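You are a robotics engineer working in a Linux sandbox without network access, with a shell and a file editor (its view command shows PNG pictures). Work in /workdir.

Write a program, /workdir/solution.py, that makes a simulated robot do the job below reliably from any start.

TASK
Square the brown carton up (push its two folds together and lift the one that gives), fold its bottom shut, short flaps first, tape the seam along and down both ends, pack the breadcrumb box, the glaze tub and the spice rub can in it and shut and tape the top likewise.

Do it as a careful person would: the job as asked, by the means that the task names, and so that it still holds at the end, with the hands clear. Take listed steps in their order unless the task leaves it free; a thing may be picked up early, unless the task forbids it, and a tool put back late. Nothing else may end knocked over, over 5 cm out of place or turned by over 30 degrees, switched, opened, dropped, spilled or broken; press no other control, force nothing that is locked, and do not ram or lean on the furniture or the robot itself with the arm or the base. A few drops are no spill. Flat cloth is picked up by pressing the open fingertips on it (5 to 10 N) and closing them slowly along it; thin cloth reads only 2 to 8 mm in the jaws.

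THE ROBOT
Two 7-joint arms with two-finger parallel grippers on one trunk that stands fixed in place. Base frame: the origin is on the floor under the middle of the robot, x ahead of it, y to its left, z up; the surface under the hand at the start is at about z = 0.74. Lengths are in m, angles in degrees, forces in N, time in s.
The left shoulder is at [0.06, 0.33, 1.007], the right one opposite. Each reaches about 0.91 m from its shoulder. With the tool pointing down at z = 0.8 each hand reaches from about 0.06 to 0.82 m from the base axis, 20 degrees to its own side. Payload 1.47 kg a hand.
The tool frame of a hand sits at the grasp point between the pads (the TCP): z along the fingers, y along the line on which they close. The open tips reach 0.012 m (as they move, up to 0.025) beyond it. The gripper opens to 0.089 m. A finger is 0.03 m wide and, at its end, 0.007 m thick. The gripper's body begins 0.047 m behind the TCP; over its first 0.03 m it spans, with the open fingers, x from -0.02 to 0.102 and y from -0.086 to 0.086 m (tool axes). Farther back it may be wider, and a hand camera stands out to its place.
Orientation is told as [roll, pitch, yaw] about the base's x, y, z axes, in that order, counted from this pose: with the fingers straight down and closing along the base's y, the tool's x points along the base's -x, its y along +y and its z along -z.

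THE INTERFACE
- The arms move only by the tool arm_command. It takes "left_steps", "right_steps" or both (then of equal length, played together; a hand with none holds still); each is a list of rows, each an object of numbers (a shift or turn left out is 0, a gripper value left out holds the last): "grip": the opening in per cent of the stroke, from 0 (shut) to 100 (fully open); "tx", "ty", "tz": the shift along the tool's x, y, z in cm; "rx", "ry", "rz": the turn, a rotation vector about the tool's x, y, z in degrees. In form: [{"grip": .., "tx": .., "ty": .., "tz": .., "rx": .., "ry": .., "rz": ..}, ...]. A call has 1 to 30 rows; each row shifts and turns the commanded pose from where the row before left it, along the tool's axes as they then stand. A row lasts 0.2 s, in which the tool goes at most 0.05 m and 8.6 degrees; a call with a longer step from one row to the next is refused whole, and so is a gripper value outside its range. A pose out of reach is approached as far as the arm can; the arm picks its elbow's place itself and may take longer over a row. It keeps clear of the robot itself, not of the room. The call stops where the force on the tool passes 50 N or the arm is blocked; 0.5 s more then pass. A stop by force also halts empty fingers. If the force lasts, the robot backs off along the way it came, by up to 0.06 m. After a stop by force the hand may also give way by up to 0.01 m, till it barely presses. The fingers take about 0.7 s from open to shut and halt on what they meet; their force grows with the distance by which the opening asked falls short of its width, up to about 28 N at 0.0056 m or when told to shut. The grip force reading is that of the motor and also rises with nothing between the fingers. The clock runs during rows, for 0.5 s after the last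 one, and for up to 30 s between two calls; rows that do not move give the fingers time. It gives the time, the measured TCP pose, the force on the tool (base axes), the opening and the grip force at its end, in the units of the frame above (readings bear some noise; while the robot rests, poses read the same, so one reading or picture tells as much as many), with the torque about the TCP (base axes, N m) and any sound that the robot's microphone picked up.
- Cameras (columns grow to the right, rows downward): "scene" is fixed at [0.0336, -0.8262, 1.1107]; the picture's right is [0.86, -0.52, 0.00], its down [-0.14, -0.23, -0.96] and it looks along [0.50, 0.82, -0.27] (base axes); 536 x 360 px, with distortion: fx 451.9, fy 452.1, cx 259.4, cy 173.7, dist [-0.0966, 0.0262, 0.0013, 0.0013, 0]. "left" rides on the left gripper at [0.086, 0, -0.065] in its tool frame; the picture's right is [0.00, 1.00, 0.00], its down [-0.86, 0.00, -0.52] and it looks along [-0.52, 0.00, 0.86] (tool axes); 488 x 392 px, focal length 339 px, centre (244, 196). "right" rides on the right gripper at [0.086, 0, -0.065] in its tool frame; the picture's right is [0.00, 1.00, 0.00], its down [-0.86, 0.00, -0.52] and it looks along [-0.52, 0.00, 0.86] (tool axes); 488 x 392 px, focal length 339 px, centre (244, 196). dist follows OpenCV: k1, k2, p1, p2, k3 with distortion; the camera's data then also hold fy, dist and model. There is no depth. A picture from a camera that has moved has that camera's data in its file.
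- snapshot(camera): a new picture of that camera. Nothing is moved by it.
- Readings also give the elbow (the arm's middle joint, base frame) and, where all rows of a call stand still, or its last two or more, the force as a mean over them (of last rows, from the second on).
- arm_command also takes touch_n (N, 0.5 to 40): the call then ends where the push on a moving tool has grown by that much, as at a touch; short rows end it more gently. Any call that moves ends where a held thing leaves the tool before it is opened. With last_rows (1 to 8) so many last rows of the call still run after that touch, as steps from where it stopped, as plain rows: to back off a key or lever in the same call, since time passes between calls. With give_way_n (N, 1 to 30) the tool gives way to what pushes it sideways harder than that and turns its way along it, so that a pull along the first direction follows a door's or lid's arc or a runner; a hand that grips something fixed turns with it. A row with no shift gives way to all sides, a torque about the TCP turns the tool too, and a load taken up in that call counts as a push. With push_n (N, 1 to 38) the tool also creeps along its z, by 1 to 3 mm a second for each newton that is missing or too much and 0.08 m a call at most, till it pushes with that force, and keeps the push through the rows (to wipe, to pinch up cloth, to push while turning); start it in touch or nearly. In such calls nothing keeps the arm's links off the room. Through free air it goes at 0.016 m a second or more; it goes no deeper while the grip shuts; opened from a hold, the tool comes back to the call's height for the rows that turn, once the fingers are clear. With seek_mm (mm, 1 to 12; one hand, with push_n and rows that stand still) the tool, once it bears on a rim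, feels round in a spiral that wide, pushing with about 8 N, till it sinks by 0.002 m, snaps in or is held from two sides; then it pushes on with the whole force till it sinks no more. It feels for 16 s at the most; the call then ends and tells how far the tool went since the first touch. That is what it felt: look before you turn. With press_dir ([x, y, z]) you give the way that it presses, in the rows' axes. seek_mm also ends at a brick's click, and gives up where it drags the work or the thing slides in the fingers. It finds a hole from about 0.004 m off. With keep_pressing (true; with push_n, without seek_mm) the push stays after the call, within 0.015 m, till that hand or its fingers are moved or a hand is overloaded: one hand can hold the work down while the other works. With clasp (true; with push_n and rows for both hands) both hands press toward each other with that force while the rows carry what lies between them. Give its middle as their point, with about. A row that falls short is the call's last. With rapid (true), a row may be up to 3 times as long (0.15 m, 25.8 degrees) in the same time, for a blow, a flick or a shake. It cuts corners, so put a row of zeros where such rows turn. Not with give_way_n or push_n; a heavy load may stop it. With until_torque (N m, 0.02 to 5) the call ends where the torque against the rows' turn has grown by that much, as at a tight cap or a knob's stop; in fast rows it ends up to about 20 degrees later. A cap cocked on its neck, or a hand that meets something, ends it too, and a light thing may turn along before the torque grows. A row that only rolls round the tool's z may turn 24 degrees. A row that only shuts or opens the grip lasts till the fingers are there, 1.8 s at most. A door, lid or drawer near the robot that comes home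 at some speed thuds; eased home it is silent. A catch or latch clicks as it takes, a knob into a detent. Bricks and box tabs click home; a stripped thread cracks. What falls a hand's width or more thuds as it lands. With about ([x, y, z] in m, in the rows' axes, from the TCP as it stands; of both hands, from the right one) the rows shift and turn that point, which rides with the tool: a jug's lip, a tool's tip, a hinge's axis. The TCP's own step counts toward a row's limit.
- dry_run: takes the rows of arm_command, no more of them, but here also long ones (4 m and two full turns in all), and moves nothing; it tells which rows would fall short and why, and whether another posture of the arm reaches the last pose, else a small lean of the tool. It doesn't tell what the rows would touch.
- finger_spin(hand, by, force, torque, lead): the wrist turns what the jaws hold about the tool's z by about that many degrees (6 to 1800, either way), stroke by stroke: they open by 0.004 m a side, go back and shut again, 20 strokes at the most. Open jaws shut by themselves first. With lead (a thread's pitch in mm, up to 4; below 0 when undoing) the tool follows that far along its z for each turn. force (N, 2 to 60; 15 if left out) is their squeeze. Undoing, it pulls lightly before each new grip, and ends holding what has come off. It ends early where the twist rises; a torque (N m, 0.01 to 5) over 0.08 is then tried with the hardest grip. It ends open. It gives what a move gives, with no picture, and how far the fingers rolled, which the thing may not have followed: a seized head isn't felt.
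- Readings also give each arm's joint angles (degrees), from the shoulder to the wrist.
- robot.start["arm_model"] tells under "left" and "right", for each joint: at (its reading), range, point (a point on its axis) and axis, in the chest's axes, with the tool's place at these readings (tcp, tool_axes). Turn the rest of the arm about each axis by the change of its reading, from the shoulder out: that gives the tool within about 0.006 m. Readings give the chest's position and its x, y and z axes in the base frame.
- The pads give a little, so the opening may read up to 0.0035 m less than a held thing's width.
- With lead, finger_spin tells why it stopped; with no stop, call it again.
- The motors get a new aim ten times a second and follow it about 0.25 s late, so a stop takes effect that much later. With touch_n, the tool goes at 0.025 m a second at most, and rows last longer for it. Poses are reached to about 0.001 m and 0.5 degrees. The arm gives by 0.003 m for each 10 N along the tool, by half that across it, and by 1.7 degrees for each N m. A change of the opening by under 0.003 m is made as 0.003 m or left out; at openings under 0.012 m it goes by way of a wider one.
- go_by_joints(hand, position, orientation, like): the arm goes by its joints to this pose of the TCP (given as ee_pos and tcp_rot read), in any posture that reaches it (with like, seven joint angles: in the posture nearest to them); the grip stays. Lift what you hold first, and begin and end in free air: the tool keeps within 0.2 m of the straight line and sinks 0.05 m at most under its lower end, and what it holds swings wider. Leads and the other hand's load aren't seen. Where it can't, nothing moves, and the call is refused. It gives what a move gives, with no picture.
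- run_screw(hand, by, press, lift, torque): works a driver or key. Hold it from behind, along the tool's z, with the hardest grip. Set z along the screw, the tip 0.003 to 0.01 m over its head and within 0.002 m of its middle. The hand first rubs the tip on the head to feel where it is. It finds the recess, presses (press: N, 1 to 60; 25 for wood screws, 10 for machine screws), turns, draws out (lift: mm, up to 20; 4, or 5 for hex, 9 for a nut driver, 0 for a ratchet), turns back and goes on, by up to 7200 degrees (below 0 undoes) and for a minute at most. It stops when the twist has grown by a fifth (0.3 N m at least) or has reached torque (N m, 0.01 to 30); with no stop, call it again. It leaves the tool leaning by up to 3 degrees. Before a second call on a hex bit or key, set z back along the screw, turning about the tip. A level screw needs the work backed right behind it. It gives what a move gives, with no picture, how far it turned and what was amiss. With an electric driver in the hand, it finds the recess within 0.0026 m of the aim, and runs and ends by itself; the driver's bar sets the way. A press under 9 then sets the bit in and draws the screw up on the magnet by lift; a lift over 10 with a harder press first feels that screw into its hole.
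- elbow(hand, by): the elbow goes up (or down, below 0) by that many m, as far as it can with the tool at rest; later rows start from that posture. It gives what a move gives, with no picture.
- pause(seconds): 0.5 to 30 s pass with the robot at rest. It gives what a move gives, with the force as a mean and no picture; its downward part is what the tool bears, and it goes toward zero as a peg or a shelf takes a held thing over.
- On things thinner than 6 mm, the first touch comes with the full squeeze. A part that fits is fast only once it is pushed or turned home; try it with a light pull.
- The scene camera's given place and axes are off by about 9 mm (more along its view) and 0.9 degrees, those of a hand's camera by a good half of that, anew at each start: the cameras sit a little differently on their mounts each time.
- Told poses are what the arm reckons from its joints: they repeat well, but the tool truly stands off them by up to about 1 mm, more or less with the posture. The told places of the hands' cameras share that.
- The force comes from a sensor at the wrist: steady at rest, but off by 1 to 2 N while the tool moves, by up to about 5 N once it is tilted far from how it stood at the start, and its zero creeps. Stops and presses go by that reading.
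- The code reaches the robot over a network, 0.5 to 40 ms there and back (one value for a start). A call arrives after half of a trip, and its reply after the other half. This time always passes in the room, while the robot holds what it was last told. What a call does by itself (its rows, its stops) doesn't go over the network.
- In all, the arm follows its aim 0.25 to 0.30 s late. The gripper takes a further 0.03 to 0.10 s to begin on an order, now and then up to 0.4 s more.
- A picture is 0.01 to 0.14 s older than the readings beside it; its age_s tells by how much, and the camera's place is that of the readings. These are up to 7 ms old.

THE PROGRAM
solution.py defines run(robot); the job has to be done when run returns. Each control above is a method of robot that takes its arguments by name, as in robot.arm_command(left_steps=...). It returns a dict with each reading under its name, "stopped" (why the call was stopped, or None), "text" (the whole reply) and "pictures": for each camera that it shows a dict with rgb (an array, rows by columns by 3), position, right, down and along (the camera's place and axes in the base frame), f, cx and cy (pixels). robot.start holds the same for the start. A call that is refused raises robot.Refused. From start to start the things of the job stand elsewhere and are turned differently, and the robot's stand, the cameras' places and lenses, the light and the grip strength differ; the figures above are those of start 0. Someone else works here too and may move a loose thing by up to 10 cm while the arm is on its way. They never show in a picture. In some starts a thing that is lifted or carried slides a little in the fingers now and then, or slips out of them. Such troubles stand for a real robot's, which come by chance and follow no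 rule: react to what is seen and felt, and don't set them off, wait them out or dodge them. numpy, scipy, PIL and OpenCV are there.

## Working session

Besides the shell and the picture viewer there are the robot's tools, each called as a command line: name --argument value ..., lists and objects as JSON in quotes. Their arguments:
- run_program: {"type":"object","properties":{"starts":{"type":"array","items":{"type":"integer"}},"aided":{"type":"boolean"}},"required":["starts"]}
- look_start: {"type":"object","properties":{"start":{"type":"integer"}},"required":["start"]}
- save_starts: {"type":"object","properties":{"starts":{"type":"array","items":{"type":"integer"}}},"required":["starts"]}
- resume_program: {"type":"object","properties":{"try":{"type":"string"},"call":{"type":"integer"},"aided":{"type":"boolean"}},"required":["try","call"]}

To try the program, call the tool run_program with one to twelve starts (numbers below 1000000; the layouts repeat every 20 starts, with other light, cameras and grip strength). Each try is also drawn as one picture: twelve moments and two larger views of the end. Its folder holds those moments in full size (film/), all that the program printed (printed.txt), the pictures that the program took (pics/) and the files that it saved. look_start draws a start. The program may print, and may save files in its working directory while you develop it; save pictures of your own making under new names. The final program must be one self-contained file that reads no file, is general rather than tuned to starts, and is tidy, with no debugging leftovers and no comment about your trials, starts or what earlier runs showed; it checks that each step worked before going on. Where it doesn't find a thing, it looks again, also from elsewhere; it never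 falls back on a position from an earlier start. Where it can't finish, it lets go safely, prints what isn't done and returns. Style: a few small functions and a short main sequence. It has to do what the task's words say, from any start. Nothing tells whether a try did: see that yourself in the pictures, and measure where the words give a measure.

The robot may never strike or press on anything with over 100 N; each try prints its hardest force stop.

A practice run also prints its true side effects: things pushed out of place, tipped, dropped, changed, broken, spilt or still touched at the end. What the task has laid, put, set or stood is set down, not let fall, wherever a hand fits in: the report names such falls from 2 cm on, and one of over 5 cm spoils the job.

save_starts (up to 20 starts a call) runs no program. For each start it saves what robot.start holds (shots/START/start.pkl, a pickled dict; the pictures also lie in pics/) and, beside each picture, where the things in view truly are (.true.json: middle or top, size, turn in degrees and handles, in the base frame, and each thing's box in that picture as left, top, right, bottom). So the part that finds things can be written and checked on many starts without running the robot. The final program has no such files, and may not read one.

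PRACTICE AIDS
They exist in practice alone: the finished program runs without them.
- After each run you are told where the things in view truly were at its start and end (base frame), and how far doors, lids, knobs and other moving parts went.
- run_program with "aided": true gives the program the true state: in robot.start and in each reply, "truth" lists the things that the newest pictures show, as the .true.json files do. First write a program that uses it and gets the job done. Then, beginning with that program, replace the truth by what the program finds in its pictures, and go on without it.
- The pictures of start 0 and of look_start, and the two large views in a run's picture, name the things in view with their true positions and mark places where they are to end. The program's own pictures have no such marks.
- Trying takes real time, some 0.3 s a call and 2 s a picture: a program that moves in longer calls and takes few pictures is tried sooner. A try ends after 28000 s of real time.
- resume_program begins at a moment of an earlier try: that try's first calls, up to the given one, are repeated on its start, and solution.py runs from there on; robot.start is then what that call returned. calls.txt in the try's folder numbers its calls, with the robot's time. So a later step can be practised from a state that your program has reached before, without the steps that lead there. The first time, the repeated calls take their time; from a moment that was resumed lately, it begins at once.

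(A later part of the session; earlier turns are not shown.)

```bash
cd /workdir; wc -l src/*.py dev/*
```

```text
    90 src/1_base.py
   251 src/2_arms.py
    94 src/3_camera.py
   177 src/4_vision.py
   128 src/5_scene.py
   162 src/6_paths.py
   307 src/7_steps.py
    11 src/8_main.py
    13 dev/cal_test.py
    24 dev/cam.py
    35 dev/col_test.py
    11 dev/crop.py
    27 dev/e1.py
    23 dev/e10.py
    26 dev/e11.py
    18 dev/e12.py
    15 dev/e13.py
    21 dev/e14.py
     4 dev/e15.py
    31 dev/e16.py
    34 dev/e17.py
     9 dev/e18.py
    16 dev/e2.py
    26 dev/e3.py
    24 dev/e4.py
    20 dev/e5.py
    32 dev/e6.py
    31 dev/e7.py
    34 dev/e8.py
    19 dev/e9.py
    66 dev/fake.py
    18 dev/fit_test.py
     4 dev/fold.py
     9 dev/go.py
    21 dev/gun.py
    11 dev/insp.py
    56 dev/kin.py
     2 dev/last.sh
    12 dev/layouts.py
     3 dev/lg.sh
   135 dev/lib0.py
     2 dev/mk.sh
     9 dev/plan0.py
     2 dev/s.sh
    23 dev/scan1.py
    19 dev/scan2.py
    14 dev/scan3.py
    12 dev/scan4.py
    14 dev/scanlib.py
    12 dev/sheet.py
    29 dev/t_survey.py
    93 dev/tail.py
  2279 total
```

```bash
cd /workdir; cat src/1_base.py src/2_arms.py
```

```text
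"""Squares a flat carton, tapes its bottom, packs three goods in it and tapes its top."""
import itertools
from typing import NamedTuple

import cv2
import numpy as np
from scipy.optimize import least_squares, minimize
from scipy.spatial.transform import Rotation

X, Y, Z = np.eye(3)
HANDS = ("left", "right")
SIDE = {"left": 1, "right": -1}
TOOL_DOWN = np.diag([-1.0, 1.0, -1.0])
TABLE = 0.74
CRUISE = 1.08           # height at which the hands pass over everything
TIP = 0.0244            # reach of the shut fingertips beyond the TCP
FINGER = 0.015          # half the width of a finger


class Trouble(Exception):
    """A step did not work out."""


class Missed(Trouble):
    """A step failed in a way that allows another attempt."""


# ---------------------------------------------------------------- geometry

def vec(*values):
    return np.array(values, float)


def unit(v):
    return v / np.linalg.norm(v)


def turn(axis, degrees):
    return Rotation.from_rotvec(unit(axis) * degrees, degrees=True).as_matrix()


def toward(a, b, degrees):
    """The direction a, swung by an angle toward the direction b across it."""
    return a * np.cos(np.radians(degrees)) + b * np.sin(np.radians(degrees))


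def frame(z, x):
    """Tool axes with the fingers along z and the camera on the side of x."""
    z = unit(z)
    x = unit(x - z * (x @ z))
    return np.column_stack([x, np.cross(z, x), z])


def ramp(value, start, end):
    return float(np.clip((value - start) / (end - start), 0, 1))


class Pose(NamedTuple):
    p: np.ndarray
    R: np.ndarray

    def moved(self, shift):
        return Pose(self.p + shift, self.R)

    def at_height(self, z):
        return Pose(vec(*self.p[:2], z), self.R)

    def turn_to(self, other):
        return Rotation.from_matrix(self.R.T @ other.R).as_rotvec(degrees=True)

    def blend(self, other, k):
        part = Rotation.from_rotvec(self.turn_to(other) * k, degrees=True).as_matrix()
        return Pose(self.p + (other.p - self.p) * k, self.R @ part)

    def steps_to(self, other, step, degrees=8):
        return max(1, int(np.ceil(max(np.linalg.norm(other.p - self.p) / step,
                                      np.linalg.norm(self.turn_to(other)) / degrees))))

    def line_to(self, other, count):
        return [self.blend(other, (i + 1) / count) for i in range(count)]


def backed(pose, distance):
    return pose.moved(-distance * pose.R[:, 2])


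def tool_at(point, R, offset):
    """The pose that puts a point given in the tool frame at a place."""
    return Pose(point - R @ offset, R)


# ---------------------------------------------------------------- arms

MOST_STRAIN = 15


class Arm:
    """Kinematics of one arm, used to pick a posture that suits a whole path."""

    def __init__(self, start, hand):
        model, chest = start["arm_model"][hand], np.array(start["chest position"])
        self.side = SIDE[hand]
        self.zero = np.array(model["at"])
        self.low, self.high = np.array(model["range"]).T
        self.points = np.array(model["point"]) + chest
        self.axes = [unit(np.array(axis)) for axis in model["axis"]]
        self.skews = [np.cross(np.eye(3), axis) for axis in self.axes]
        self.tool = Pose(np.array(model["tcp"]) + chest,
                         Rotation.from_matrix(np.array(model["tool_axes"]).T).as_matrix())

    def forward(self, joints):
        """The tool's pose, and a point on each joint's axis with its direction."""
        R, shift, points, axes = np.eye(3), np.zeros(3), [], []
        for axis, point, skew, angle in zip(self.axes, self.points, self.skews, np.radians(joints - self.zero)):
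            points.append(R @ point + shift)
            axes.append(R @ axis)
            part = np.eye(3) + np.sin(angle) * skew + (1 - np.cos(angle)) * skew @ skew
            shift, R = shift + R @ (point - part @ point), R @ part
        return Pose(R @ self.tool.p + shift, R @ self.tool.R), np.array(points), np.array(axes)

    def solve(self, goal, joints, rounds):
        """The joints that the arm would settle in at a pose, or None."""
        for _ in range(rounds):
            pose, points, axes = self.forward(joints)
            error = np.r_[goal.p - pose.p, 0.3 * pose.R @ np.radians(pose.turn_to(goal))]
            if np.linalg.norm(error) < 3e-4:
                return joints
            J = np.vstack([np.cross(axes, pose.p - points).T, 0.3 * axes.T])
            change = J.T @ np.linalg.solve(J @ J.T + 1e-5 * np.eye(6), error)
            joints = np.clip(joints + np.degrees(change) * min(1, 0.4 / np.abs(change).max()), self.low, self.high)
        return None

    def strain(self, joints):
        """Grows near joint limits and a straight wrist, and with an elbow that is low, in or out."""
        _, points, axes = self.forward(joints)
        margin = np.minimum(joints - self.low, self.high - joints)
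        excess = [*(22 - margin) / 7, (35 - joints[3]) / 10, (28 - joints[5]) / 8, (abs(joints[2]) - 70) / 45,
                  (1.2 - points[3][2]) / 0.1, (0.2 - self.side * points[3][1]) / 0.06,
                  ((points[3] + 0.1 * axes[3])[1] - 0.39) / 0.015]
        return float(np.sum(np.maximum(excess, 0) ** 2))

    def path_strain(self, joints, poses, enough):
        worst = 0
        for pose in poses:
            joints = self.solve(pose, joints, 10)
            worst = np.inf if joints is None else max(worst, self.strain(joints))
            if worst > enough:
                return np.inf
        return worst

    def legs(self, start, end):
        """Postures that lead from one to another while the tool stays near the straight line."""
        a, b, middle = (self.forward(joints)[0].p for joints in (start, end, (start + end) / 2))
        count = int(np.sqrt(np.linalg.norm(middle - (a + b) / 2) / 0.05)) + 1
        legs = []
        for k in np.arange(1, count) / count:
            joints = start + (end - start) * k
            for _ in range(6):
                pose, points, axes = self.forward(joints)
                J = np.cross(axes, pose.p - points).T
                joints = joints + 0.7 * np.degrees(np.linalg.pinv(J) @ (a + (b - a) * k - pose.p))
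            legs.append(joints)
        return legs + [end]

    def swing_strain(self, start, end):
        stops = [start] + self.legs(start, end)
        on_way = stops[1:-1] + [(a + b) / 2 for a, b in zip(stops, stops[1:])]
        return max(0, max(map(self.strain, on_way)) - self.strain(start)) / 2 + np.abs(end - start).max() / 400

    def postures(self, path, now):
        """Postures at a path's first pose as (strain, joints), the easiest first."""
        dx, dy, _ = path[0].p - self.points[0]
        heading = -self.side * np.degrees(np.arctan2(dy, dx))
        seeds = [now] + [vec(heading - swivel, 15, swivel, 120, 0, 60, roll)
                         for swivel in (0, 15, 30, -15, 45, -30, 60, -45, 80, -65, 100) for roll in (0, -110, 110)]
        poses = path[:1]
        for pose in path[1:]:
            if poses[-1].steps_to(pose, 0.02, 6) > 1 or pose is path[-1]:
                poses += poses[-1].line_to(pose, poses[-1].steps_to(pose, 0.05, 12))
        found, least = [], MOST_STRAIN
        for joints in (self.solve(path[0], seed, 30) for seed in seeds):
            if joints is not None and all(np.abs(joints - other).max() > 5 for _, other in found):
                strain = self.path_strain(joints, poses, least + 2)
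                found.append((strain + self.swing_strain(now, joints) if strain < np.inf else strain, joints))
                least = min(least, found[-1][0])
        return sorted((item for item in found if item[0] < MOST_STRAIN), key=lambda item: item[0])


class Hands:
    """Both hands: keeps the last readings and turns paths of poses into rows."""

    def __init__(self, robot):
        self.robot = robot
        self.arms = {hand: Arm(robot.start, hand) for hand in HANDS}
        self.reading = robot.start
        self.aim = {hand: self.pose(hand) for hand in HANDS}
        self.clear = CRUISE         # the height from which the hands are free to leave
        self.carrying = set()
        self.sounds = ""

    def pose(self, hand):
        R = Rotation.from_euler("xyz", self.reading[hand + "_tcp_rot"], degrees=True).as_matrix()
        return Pose(np.array(self.reading[hand + "_ee_pos"]), R @ TOOL_DOWN)

    def force(self, hand):
        return np.array(self.reading[hand + "_wrist_force"])

    def width(self, hand):
        return self.reading[hand + "_grip_width"]

    def joints(self, hand):
        return np.array(self.reading[hand + "_joint angles"])

    def note(self, reply):
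        self.reading = reply
        self.sounds += " ".join(line for line in reply["text"].splitlines() if line.startswith("heard"))
        if reply["stopped"]:
            self.aim = {hand: self.pose(hand) for hand in HANDS}
        return reply["stopped"] or ""

    def rows(self, hand, poses, grip):
        rows = []
        for a, b in zip([self.aim[hand]] + poses, poses):
            values = np.r_[100 * a.R.T @ (b.p - a.p), a.turn_to(b)]
            rows.append(dict(zip(("tx", "ty", "tz", "rx", "ry", "rz"), map(float, values))))
            if grip is not None:
                rows[-1]["grip"] = float(grip)
        return rows

    def sample(self, paths, step):
        """Cuts paths into rows, so that the hands reach their waypoints together."""
        poses = {hand: [self.aim[hand]] for hand in paths}
        for i in range(max(map(len, paths.values()))):
            goals = {hand: path[min(i, len(path) - 1)] for hand, path in paths.items()}
            count = max(poses[hand][-1].steps_to(goal, step) for hand, goal in goals.items())
            for hand, goal in goals.items():
                poses[hand] += poses[hand][-1].line_to(goal, count)
        return {hand: path[1:] for hand, path in poses.items()}

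    def move(self, paths, step=0.045, grip=None, **options):
        """Follows {hand: waypoints}; tells whether an asked-for touch ended the move."""
        todo = self.sample(paths, step)
        while any(todo.values()):
            steps = {hand + "_steps": self.rows(hand, poses[:30], grip[hand] if isinstance(grip, dict) else grip)
                     for hand, poses in todo.items()}
            stop = self.note(self.robot.arm_command(**steps, **options))
            if not stop:
                self.aim.update({hand: poses[:30][-1] for hand, poses in todo.items()})
                todo = {hand: poses[30:] for hand, poses in todo.items()}
                self.check_arrival(paths)
            elif "as much as was asked" in stop:
                return True
            elif "held thing left" not in stop:
                raise Trouble(f"the arm was stopped: {stop}")
            elif self.carrying & set(paths):
                self.carrying -= set(paths)
                raise Missed("a thing slipped out of the fingers")
            else:
                gaps = [[self.aim[hand].steps_to(pose, 0.001, 0.5) for pose in poses[:30]] for hand, poses in todo.items()]
                done = int(np.argmin(np.sum(gaps, axis=0)))
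                todo = self.sample({hand: poses[done:] for hand, poses in todo.items()}, step * 1.05)
        return False

    def check_arrival(self, hands):
        for hand in hands:
            if self.pose(hand).steps_to(self.aim[hand], 0.02, 8) > 1:
                self.aim[hand] = self.pose(hand)
                raise Trouble(f"the {hand} hand fell short of its aim")

    def wait(self, seconds):
        self.note(self.robot.pause(seconds=seconds))

    def shift(self, hand, by, **options):
        return self.move({hand: [self.aim[hand].moved(by)]}, **options)

    def grip(self, hand, opening):
        self.move({hand: [self.aim[hand]]}, grip=opening)

    def take(self, hand, least, most):
        """Shuts the fingers and checks that they hold something of the right width."""
        self.grip(hand, 0)
        if not least <= self.width(hand) <= most:
            self.grip(hand, 100 * min(1, (most + 0.025) / 0.089))
            raise Missed(f"the {hand} hand did not get hold")
        self.carrying.add(hand)

    def release(self, hand, opening):
        self.carrying.discard(hand)
        self.grip(hand, opening)

    def press(self, hand, direction, newtons, reach, free=None):
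        """Creeps along a direction until the hand pushes that much harder than when it was free."""
        start, free = self.aim[hand].p, self.force(hand) if free is None else free
        while (missing := newtons - (free - self.force(hand)) @ direction) > 0.5:
            if (self.aim[hand].p - start) @ direction > reach:
                raise Missed(f"the {hand} hand felt nothing to press on")
            self.shift(hand, direction * np.clip(missing * 0.0004, 0.001, 0.003))

    def withdraw(self, hands=HANDS, grip=None):
        """Takes hands straight up and over to their own sides."""
        paths = {hand: [self.aim[hand].at_height(max(self.clear, self.aim[hand].p[2])), aside(hand, self.aim[hand])]
                 for hand in hands}
        paths = {hand: path for hand, path in paths.items()
                 if grip is not None or np.linalg.norm(path[-1].p - self.aim[hand].p) > 0.01}
        if paths:
            self.move(paths, grip=grip)

    def swing(self, hand, path):
        """Goes by the joints to a path's first pose, in the posture that suits the whole path."""
        arm = self.arms[hand]
        for _, joints in arm.postures(path, self.joints(hand))[:4]:
            try:
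                for leg in arm.legs(self.joints(hand), joints):
                    self.go_by_joints(hand, arm.forward(leg)[0], leg)
                return
            except self.robot.Refused:
                continue
        raise Trouble(f"the {hand} arm has no posture for its next path")

    def go_by_joints(self, hand, pose, joints):
        angles = Rotation.from_matrix(pose.R @ TOOL_DOWN).as_euler("xyz", degrees=True)
        stop = self.note(self.robot.go_by_joints(hand=hand, position=pose.p.tolist(),
                                                 orientation=angles.tolist(), like=joints.tolist()))
        self.aim[hand] = self.pose(hand)
        if stop:
            raise Trouble(f"the arm was stopped: {stop}")

    def ready(self, paths, grip=None):
        """Brings hands from above to the first poses of their paths."""
        self.withdraw(paths)
        for hand, path in paths.items():
            leaving = path[-1].at_height(max(path[0].p[2], path[-1].p[2]))
            self.swing(hand, [aside(hand, path[0]), *path, leaving, aside(hand, leaving)])
        self.move({hand: path[:1] for hand, path in paths.items()}, grip=grip)


def aside(hand, pose):
    """A pose at cruising height, with the fingers turned down, that leaves the middle to the other hand."""
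    y = max(pose.p[1], 0.03) if hand == "left" else min(pose.p[1], -0.28)
    upright = Rotation.align_vectors([-Z], [pose.R[:, 2]])[0].as_matrix()
    return Pose(vec(np.clip(pose.p[0], 0.42, 0.5), y, max(CRUISE, pose.p[2])), upright @ pose.R)
```

```bash
cd /workdir; cat src/6_paths.py
```

```text
# ---------------------------------------------------------------- paths of the hands

LONG_WALL, SHORT_WALL = 0.21, 0.15                  # from crease to crease
ON_FLAPS = TABLE + LONG_HINGE + FLAP - 0.001        # height of the walls' middle, standing on open flaps
ON_BOTTOM = TABLE + LONG_HINGE + CARD / 2           # the same on the shut bottom
GUN_GRIP = vec(-0.036, -0.017, TABLE + 0.029)       # where the handle is held, in the gun's frame
ROLLER = vec(0.177, 0.034, 0)                       # the roller's axis in the frame of the holding tool
ROLLER_RADIUS = 0.012


def pinch_poses(place, angle, slope, gap):
    """Shut fingertips on the two folds, with the walls at an angle and the lower long wall sloping."""
    u, steep = place.along, angle - slope
    down = toward(u, -Z, slope)
    diagonal = LONG_WALL * down + SHORT_WALL * toward(u, Z, steep)
    left = place.point(z=TABLE + 0.005 + LONG_WALL * np.sin(np.radians(slope))) - u * (diagonal @ u) / 2
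    out = unit(diagonal) * (gap + 0.001 + 0.001 * ramp(angle, 0, 90))
    tilts = max(min(2 * slope, 30), steep - 48), -np.clip(min(angle - 5, 88 - steep), 0, 15)
    overlaps = 0.0035 + 0.006 * ramp(angle, 35, 75), 0.0035 + 0.004 * ramp(angle, 0, 3)
    return {hand: tool_at(fold, frame(toward(-Z, u, tilt), place.across), vec(0, 0.007 * SIDE[hand], TIP - overlap))
            for hand, fold, tilt, overlap in zip(HANDS, (left - out, left + diagonal + out), tilts, overlaps)}


def squaring_paths(start, end, gap):
    """Opens the flat carton between its folds, bends it past square and lays it on a long wall."""
    def level(angle):
        opposite, beside = SHORT_WALL * toward(Y, X, angle)[:2]
        return (np.degrees(np.arctan2(opposite, LONG_WALL + beside)) - 5) * ramp(angle, 25, 60)

    states = [(angle, level(angle)) for angle in [1, 3, 5, 7, *range(10, 137, 3), 137]]
    turning = np.array([states[-1], (128, 28), (116, 11), (106, 6), (95, 6)])
    states += [tuple(a + (b - a) * k) for a, b in zip(turning, turning[1:]) for k in np.linspace(0.2, 1, 5)]
    poses, peak = [], 0
    for angle, slope in states:
        peak = max(peak, angle)
        share = vec(ramp(peak, 30, 90), ramp(peak, 50, 130), ramp(peak, 50, 120))
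        place = Place(*(start + np.subtract(end, start) * share))
        poses.append(pinch_poses(place, angle, slope, gap - 0.003 * ramp(peak, 30, 10)))
    return by_hand(poses)


def by_hand(poses):
    return {hand: [pose[hand] for pose in poses] for hand in poses[0]}


def part(paths, start, stop=None):
    return {hand: path[start:stop] for hand, path in paths.items()}


def tipping(start, end, heights, lift):
    """Poses of the carton's middle while its near end is tipped up and it goes from place to place."""
    motions = []
    for k in np.linspace(0, 1, 16):
        place = Place(*(start + np.subtract(end, start) * vec(k, k, ramp(k, 0.2, 1))))
        z = TABLE + lift + toward(X, Y, 90 * k)[:2] @ (np.array(heights) - TABLE)
        motions.append(Pose(place.point(z=z), turn(Z, place.heading) @ turn(X, -90 * k)))
    return [motions[0].at_height(heights[0])] + motions + [motions[-1].at_height(heights[1])]


def carried(motions, grasp):
    """The poses of a hand that rides with a body, grasp being its pose at the first motion."""
    first = motions[0]
    offset, R = first.R.T @ (grasp.p - first.p), first.R.T @ grasp.R
    return [Pose(motion.p + motion.R @ offset, motion.R @ R) for motion in motions]


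def clasp_grasp(place, hand, half_width, z):
    """Two fingertips against one of the carton's side walls."""
    inward = place.along * SIDE[hand]
    R = frame(toward(toward(-Z, place.across, 40), inward, 46), -inward)
    return tool_at(place.point(z=z) - inward * half_width, R, vec(-FINGER, 0, 0.019))


def fold_pose(hinge, inward, angle, radius, lean, face=1):
    """A shut fingertip on a flap's outer (face 1) or inner face (-1), the hand leaning outward."""
    R = frame(toward(-Z, inward, lean), -inward)
    normal = face * toward(-inward, Z, angle)
    tip = hinge + radius * toward(Z, inward, angle) + normal * (0.002 + FINGER * abs(R[:, 0] @ normal))
    return tool_at(tip, R, vec(0, 0, TIP))


def sweep(start, end, step=6):
    return np.linspace(start, end, int(abs(end - start) / step) + 2)


def flap_paths(inward, middle, half, start, stop, lean, face=1):
    """Each hand on one of two facing flaps; inward is the way that the left hand's flap folds."""
    paths = {}
    for hand in HANDS:
        way = inward * SIDE[hand]
        paths[hand] = [fold_pose(middle - way * (half - CARD / 2), way, angle, 0.052, lean, face)
                       for angle in sweep(start, stop)]
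    return paths


def short_flap_paths(place, height, start, stop):
    return flap_paths(place.along, place.point(z=height + SHORT_HINGE), HALF_LONG, start, stop, 22)


def long_flap_paths(place, height, start, stop, lean=35, face=1):
    return flap_paths(place.across, place.point(z=height + LONG_HINGE), HALF_WIDE, start, stop, lean, face)


def edge_pose(hinge, inward, angle, lean):
    """The end of a shut finger on a flap's top edge, the hand leaning outward."""
    return tool_at(hinge + FLAP * toward(Z, inward, angle), frame(toward(-Z, inward, lean), -inward), vec(0, 0, TIP))


def first_flap_path(place, height):
    """Bears down on the right long flap while folding it, which keeps the carton from sliding."""
    hinge, inward = place.point(0, HALF_WIDE - CARD / 2, height + LONG_HINGE), -place.across
    return [edge_pose(hinge - Z * 0.002, inward, angle, 35).blend(fold_pose(hinge, inward, angle, 0.052, 40), ramp(angle, 20, 66))
            for angle in sweep(0, 66, 4)]


def seam_pose(place, top):
    """Two fingertips on the shut long flaps, one on each side of the seam near its end."""
    return tool_at(place.point(0.075, z=top), frame(toward(-Z, -place.along, 26), place.along), vec(0, 0, 0.02))


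def steadying_pose(place, top):
    """Two fingertips on the left long flap, out of the way of the tape gun."""
    R = frame(toward(-Z, place.across, 40), -place.across)
    return tool_at(place.point(-0.02, -0.052, top), R, vec(FINGER, 0, 0.019))


def gun_grasp(place):
    return Pose(place.point(*GUN_GRIP), frame(-Z, place.along))


def gun_pose(place, along, z, elevation):
    """Holds the gun over the seam with its roller at a spot and the handle raised from the way it goes."""
    R = frame(np.cross(place.along, Z), -toward(place.along, Z, elevation))
    return tool_at(place.point(along, z=z), R, ROLLER)



def taping_legs(place, top):
    """The gun's way as named legs: the roller comes from the right, runs up the far wall, along and down."""
    wall = HALF_LONG + ROLLER_RADIUS
    legs = {"come": [(-wall - 0.014, 0.06, 95), (-wall - 0.014, -0.055, 95)],
            "up": [(-wall, -0.008, 95), (-wall - 0.003, 0, 95)],
            "over": [(-0.113, 0.008, 95), (-0.104, 0.011, 95)],
            "half": [(-0.03, 0.012, 90)],
            "on": [(0.03, 0.012, 75), (0.1, 0.012, 48)],
            "round": [(0.112, 0.012, 47), (0.124, 0.008, 46), (0.129, -0.002, 45), (0.129, -0.014, 45)],
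            "down": [(wall, -0.06, 45), (wall, -0.06, 55)],
            "leave": [(wall + 0.03, -0.06, 58), (wall + 0.04, 0.07, 58)]}
    poses = {name: [gun_pose(place, along, top + z, elevation) for along, z, elevation in leg]
             for name, leg in legs.items()}
    beside = gun_pose(place, -0.08, max(top + 0.06, 0.93), 80).moved(place.across * 0.2)
    poses["come"].insert(0, beside)
    poses["leave"].append(beside)
    return poses


def packing_grasp(place, good, heading):
    """Fingertips by the top of a good, the camera toward a heading, tilted so that the hand fits in the carton."""
    side = toward(X, Y, heading)
    R = frame(toward(-Z, side, 11 if good is BOX else -12), side)
    return tool_at(place.point(z=good.solids[0][:, 2].max() - 0.015), R, vec(0, 0, 0.02))
```

```bash
cd /workdir; cat src/7_steps.py src/8_main.py
```

```text
# ---------------------------------------------------------------- steps

LYING = carton_shape(OPEN, OPEN, TABLE + HALF_WIDE, turn(X, 90))
ON_END = carton_shape(OPEN, SHUT, TABLE + HALF_LONG, np.column_stack([Z, -X, -Y]))


class End(NamedTuple):
    """One end of the carton while it is uppermost."""
    name: str
    lower: tuple        # the flaps at the other end
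    height: float       # of the walls' middle
    peak: float         # how far its short flaps can be bent
    long: float         # the angle at which its long flaps stand before they are folded

    def shape(self, short=0, long=0):
        return carton_shape((short, long), self.lower, self.height)

    @property
    def top(self):
        return self.height + LONG_HINGE + CARD / 2


BOTTOM = End("bottom", OPEN, ON_FLAPS, 137, 0)
TOP = End("top", SHUT, ON_BOTTOM, 128, -27)
SET, ROOF = 75, 52      # the angles to which folded short and long flaps spring back


def make_room(scene):
    """Slides the flat carton on the table if something stands too near one of its folds."""
    def plan(place):
        moves = sorted(itertools.product(np.arange(-0.08, 0.05, 0.02), (-0.02, 0, 0.02), range(-16, 17, 8)),
                       key=lambda move: np.linalg.norm(np.multiply(move, (1, 1, 0.003))))
        wanted = [(u, v, -0.005) for u in np.linspace(-0.18, 0.18, 7) for v in np.linspace(-0.126, 0.126, 7)]
        goal = scene.roomiest([Place(*np.add(place, move)) for move in moves],
                              wanted + [(u, v, 0.034) for u in (-0.181, 0.181) for v in (-0.015, 0.015)])
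        return {hand: [Pose(spot.point(-0.1 * SIDE[hand], z=TABLE + TIP + 0.02), frame(-Z, spot.across))
                       for spot in (place, goal)] for hand in HANDS}

    hands, (start, goal) = scene.hands, plan(scene.places[FLAT.name])["left"]
    if np.linalg.norm(goal.p - start.p) < 0.001:
        return
    paths = plan(scene.approach(FLAT, plan, TABLE + 0.12, grip=0))
    hands.move({hand: path[:1] for hand, path in paths.items()})
    for hand in HANDS:
        hands.press(hand, -Z, 5, 0.022)
    hands.move({hand: [path[1].at_height(hands.aim[hand].p[2])] for hand, path in paths.items()}, step=0.008)
    scene.find(FLAT)


def square(scene):
    """Pinches the flat carton between its folds, opens it and bends it till it stays square."""
    hands = scene.hands
    make_room(scene)
    end = scene.squaring_spot()
    start = scene.approach(FLAT, lambda place: squaring_paths(place, end, 0.007), TABLE + 0.12, grip=0)
    hands.move(by_hand([pinch_poses(start, 0, 0, 0.007)]), step=0.015)
    free = hands.force("right") - hands.force("left")
    for gap in np.arange(0.002, -0.0045, -0.001):
        hands.move(by_hand([pinch_poses(start, 0, 0, gap)]), step=0.004)
        pinch = (hands.force("right") - hands.force("left") - free) @ start.along / 2
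        if pinch > 6:
            break
    if pinch < 2:
        raise Missed("the carton's folds were not felt")
    paths = squaring_paths(start, end, 0)
    hands.move(part(paths, 0, -20), step=0.02)
    hands.wait(5)
    hands.move(part(paths, -20), step=0.02)
    hands.move({"left": [hands.aim["left"].moved(-end.along * 0.02)],
                "right": [hands.aim["right"].moved(end.along * 0.03 + Z * 0.015)]}, step=0.006)
    hands.clear = TABLE + 0.21
    scene.places[FLAT.name] = end
    if scene.find(LYING, FLAT) is not LYING:
        raise Missed("the carton did not open")


def tumble(scene, before, start, goal, half_width, heights):
    """Clasps the carton between both hands and tips its near end up; start tells its place as they face it."""
    hands = scene.hands

    def paths(place, gap):
        motions = tipping(start(place), goal, heights, 0.02)
        z = max(heights[0], TABLE + 0.1)
        return {hand: carried(motions, clasp_grasp(start(place), hand, half_width + gap, z)) for hand in HANDS}

    place = scene.approach(before, lambda place: paths(place, 0.025), heights[0] + 0.13, grip=55)
    hands.move(part(paths(place, 0.025), 0, 1))
    free = hands.force("right") - hands.force("left")
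    for gap in (0.006, *np.arange(0.003, -0.007, -0.0015)):
        hands.move(part(paths(place, gap), 0, 1), step=0.006)
        if (hands.force("right") - hands.force("left") - free) @ start(place).along > 4:
            break
    else:
        raise Missed("the carton's walls were not felt")
    hands.move(part(paths(place, gap), 1), step=0.03, clasp=True, push_n=5)
    hands.move(part(paths(place, 0.03), -1), step=0.008)
    hands.clear = heights[1] + 0.13
    scene.places[before.name] = goal


def stand_up(scene):
    tumble(scene, LYING, lambda place: place, scene.folding_spot(), HALF_LONG, (TABLE + HALF_WIDE, ON_FLAPS))
    if scene.find(BOTTOM.shape(), LYING) is LYING:
        raise Missed("the carton did not stand up")


def lay_over(scene):
    spot = scene.taping_spot()
    goal = Place(spot.x + 0.04, spot.y, -90)
    tumble(scene, BOTTOM.shape(*SHUT), lambda place: place._replace(heading=place.heading + 90), goal,
           HALF_WIDE, (ON_FLAPS, TABLE + HALF_LONG))
    scene.find(ON_END)


def carry(hands, path):
    """Takes the carton by a flap at the first pose of a path and sets it down at the last."""
    hands.move({"right": [backed(path[0], 0.04)]})
    hands.move({"right": path[:1]}, step=0.015)
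    hands.take("right", 0.0005, 0.008)
    hands.move({"right": path[:-1]}, step=0.025)
    hands.move({"right": path[-1:]}, step=0.006)


def let_flap_go(hands):
    hands.release("right", 40)
    hands.move({"right": [backed(hands.aim["right"], 0.05)]}, step=0.025)


def open_upward(scene):
    """Stands the carton on its bottom by one long flap."""
    hands, goal = scene.hands, scene.folding_spot()

    def path(place):
        motions = tipping(place, goal._replace(heading=goal.heading - 90), (TABLE + HALF_LONG, ON_BOTTOM), 0.02)
        spot = place.point(CARD / 2 - HALF_WIDE, -0.112, TABLE + HALF_LONG + 0.025)
        return carried(motions, Pose(spot, frame(toward(-Z, place.across, 43), Z)))

    place = scene.approach(ON_END, lambda place: {"right": [backed(path(place)[0], 0.08)] + path(place)},
                           TABLE + 0.26, grip=40)
    carry(hands, path(place))
    let_flap_go(hands)
    scene.places[ON_END.name] = goal
    if scene.find(TOP.shape(), ON_END) is ON_END:
        raise Missed("the carton did not stand up")


def spread_long_flaps(scene):
    """Bends the top's long flaps outward to let a hand in."""
    bend(scene, TOP.shape(), lambda place, *angles: long_flap_paths(place, TOP.height, *angles, 18, -1),
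         22, -48, 2, TOP.top + 0.125)
    scene.find(TOP.shape(0, TOP.long))


def swivel(scene, end):
    """Turns the standing carton by its far long flap so that its seam runs toward the robot."""
    goal, shape = scene.taping_spot(), end.shape(SET, end.long)

    def path(place):
        spots = [Place(*(place + np.subtract(goal, place) * k)) for k in np.linspace(0, 1, 12)]
        poses = [Pose(spot.point(0, HALF_WIDE - CARD / 2, end.height + LONG_HINGE) + 0.062 * up, frame(-up, -spot.along))
                 for spot in spots for up in [toward(Z, -spot.across, end.long)]]
        return poses[:1] + [pose.moved(Z * 0.008) for pose in poses] + poses[-1:]

    scene.find(shape)
    carry(scene.hands, path(scene.approach(shape, lambda place: {"right": path(place)}, end.top + 0.125, grip=40)))
    let_flap_go(scene.hands)
    scene.places[shape.name] = goal
    scene.find(shape)


def bend(scene, shape, paths, start, stop, seconds, height):
    """Bends two facing flaps at once, so that the carton stays put, and holds them while their creases set."""
    hands = scene.hands
    place = scene.approach(shape, lambda place: paths(place, start, stop), height, grip=0)
    hands.move(part(paths(place, start, stop), 0, 1))
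    free = {hand: hands.force(hand) for hand in HANDS}
    hands.move(paths(place, start, stop), step=0.02)
    felt = min(np.linalg.norm(hands.force(hand) - free[hand]) for hand in HANDS)
    hands.wait(seconds)
    hands.move(paths(place, stop, stop * 0.55), step=0.02)
    if felt < 1.5:
        raise Missed("a flap was not felt")


def fold_short_flaps(scene, end):
    bend(scene, end.shape(0, end.long), lambda place, *angles: short_flap_paths(place, end.height, *angles),
         -20, end.peak, 3, end.top + 0.125)


def fold_long_flaps(scene, end):
    """Folds the right long flap while the left hand keeps the short ones down, then the left one."""
    hands, shape, clear = scene.hands, end.shape(SET), end.top + 0.125

    def plan(place):
        hold = Pose(place.point(0, -0.03, end.height + SHORT_HINGE), frame(-Z, -place.across))
        second = long_flap_paths(place, end.height, -20, 88, 30)["left"]
        outside = backed(second[0], 0.05)
        return {"left": [hold, hold.at_height(clear), outside.at_height(clear), outside] + second,
                "right": first_flap_path(place, end.height) + long_flap_paths(place, end.height, 72, 88, 40)["right"]}

    place = scene.approach(shape, plan, clear, grip={"left": 100, "right": 0})
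    left, right = plan(place).values()
    hands.move({"left": [left[0].moved(Z * 0.04)], "right": [right[0].moved(Z * 0.02)]})
    hands.move({"left": left[:1], "right": right[:1]}, step=0.008)
    hands.move({"right": right[:-4]}, step=0.015)
    hands.move({"left": left[1:2]})
    hands.move({"left": left[2:4]}, grip=0)
    hands.move({"right": right[-4:]}, step=0.015)
    hands.press("right", -Z, 9, 0.02, vec(0, 0, 0))
    hands.move({"left": left[3:]}, step=0.015)
    hands.wait(3)
    folded = end.shape(SET, ROOF)
    if scene.find(folded, shape) is not folded:
        raise Missed(f"the long flaps of the {end.name} did not fold")


def pack(scene, good, along):
    """Sets a good into the carton, the box across its middle and the round ones at the ends."""
    hands, carton = scene.hands, scene.places[FLAT.name]

    def path(place):
        heading = carton.heading + (270 if good is BOX else 540 if along > 0 else 360)
        start = place.facing(280).heading if good is BOX else 270 if place.y > 0.22 else 450
        goal = Place(*carton.point(along, -0.012)[:2], heading)
        spots = [Place(*(place + np.subtract(goal, place) * k)) for k in np.linspace(0, 1, 8)]
        over = [packing_grasp(spot, good, start + (heading - start) * k).moved(Z * 0.195)
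                for spot, k in zip(spots, np.linspace(0, 1, 8))]
        return [over[0].moved(-Z * 0.195), *over, over[-1].moved(-Z * 0.177)]

    poses = path(scene.approach(good, lambda place: {"left": path(place)}, TABLE + 0.13, grip=85))
    hands.move({"left": poses[:1]}, step=0.02)
    hands.take("left", 0.044, 0.058)
    hands.move({"left": poses[1:-1]}, step=0.035)
    hands.move({"left": poses[-1:]}, step=0.02)
    hands.shift("left", -Z * 0.016, step=0.003, touch_n=2.5)
    hands.release("left", 70)
    hands.move({"left": poses[-2:-1]}, step=0.03)
    del scene.places[good.name]


def tape(scene, end):
    """Holds the long flaps shut with the left hand and runs the tape gun up, along and down."""
    hands, roof = scene.hands, end.shape(SET, ROOF)
    place = scene.approach(roof, lambda place: {"left": [seam_pose(place, end.top)]}, end.top + 0.1, grip=50)
    hands.move({"left": [seam_pose(place, end.top + 0.07)]})
    free = hands.force("left")
    hands.move({"left": [seam_pose(place, end.top + 0.008)]}, step=0.01)
    hands.press("left", -Z, 15, 0.02, free)

    legs = taping_legs(place, end.top)
    way = sum(legs.values(), [])
    grasp = gun_grasp(scene.approach(GUN, lambda gun: {"right": [gun_grasp(gun), gun_grasp(gun).at_height(1)] + way},
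                                     TABLE + 0.15, grip=50))
    hands.move({"right": [grasp]}, step=0.015)
    hands.take("right", 0.017, 0.027)
    hands.move({"right": [grasp.at_height(1)] + legs["come"][:-1]}, step=0.035)
    hands.move({"right": legs["come"][-1:]}, step=0.02)
    hands.sounds = ""

    def roll(names, push, newtons, reach):
        hands.press("right", push, newtons, reach, free)
        poses = sum((legs[name] for name in names), [])
        depth = (hands.aim["right"].p - poses[0].p) @ push
        hands.move({"right": [pose.moved(push * depth) for pose in poses]}, step=0.006)

    free = hands.force("right")
    roll(["up"], place.along, 7, 0.04)
    hands.move({"right": legs["over"]}, step=0.003)
    roll(["half"], -Z, 6, 0.012)
    steady = steadying_pose(place, end.top)
    hands.clear = end.top + 0.06
    hands.ready({"left": [steady.moved(Z * 0.06 - place.across * 0.06), steady]}, grip=60)
    hands.move({"left": [steady.moved(Z * 0.008)]}, step=0.02)
    hands.press("left", -Z, 14, 0.025)
    roll(["on"], -Z, 6, 0.012)
    hands.move({"right": legs["round"]}, step=0.003)
    roll(["down"], -place.along, 7, 0.035)
    hands.move({"right": legs["leave"][:1]}, step=0.01)
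    hands.move({"right": legs["leave"][1:] + [grasp.at_height(1), grasp.moved(Z * 0.02)]}, step=0.035)
    hands.move({"right": [grasp.moved(-Z * 0.01)]}, step=0.004, touch_n=4)
    hands.release("right", 50)
    hands.shift("left", Z * 0.05 - place.across * 0.03)
    taped = end.shape(*SHUT)
    if scene.find(taped, roof) is not taped or "rip" not in hands.sounds:
        raise Missed(f"the tape does not hold the {end.name}")


# ---------------------------------------------------------------- the job

JOB = [("look over the table", Scene.survey),
       ("square the carton", square),
       ("stand it bottom up", stand_up),
       ("fold the bottom's short flaps", fold_short_flaps, BOTTOM),
       ("turn the bottom's seam to the tape gun", swivel, BOTTOM),
       ("fold the bottom's long flaps", fold_long_flaps, BOTTOM),
       ("tape the bottom", tape, BOTTOM),
       ("lay the carton over", lay_over),
       ("stand it top up", open_upward),
       ("spread the top's long flaps", spread_long_flaps),
       ("pack the breadcrumb box", pack, BOX, 0),
       ("pack the glaze tub", pack, TUB, 0.066),
       ("pack the spice rub can", pack, CAN, -0.066),
       ("fold the top's short flaps", fold_short_flaps, TOP),
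       ("turn the top's seam to the tape gun", swivel, TOP),
       ("fold the top's long flaps", fold_long_flaps, TOP),
       ("tape the top", tape, TOP)]


def run(robot):
    scene = Scene(Hands(robot))
    for done, (name, step, *arguments) in enumerate(JOB):
        try:
            step(scene, *arguments)
        except (Trouble, robot.Refused) as trouble:
            print(f"Could not {name}: {trouble}. Not done: {', '.join(job[0] for job in JOB[done:])}.")
            break
    scene.hands.withdraw()
```

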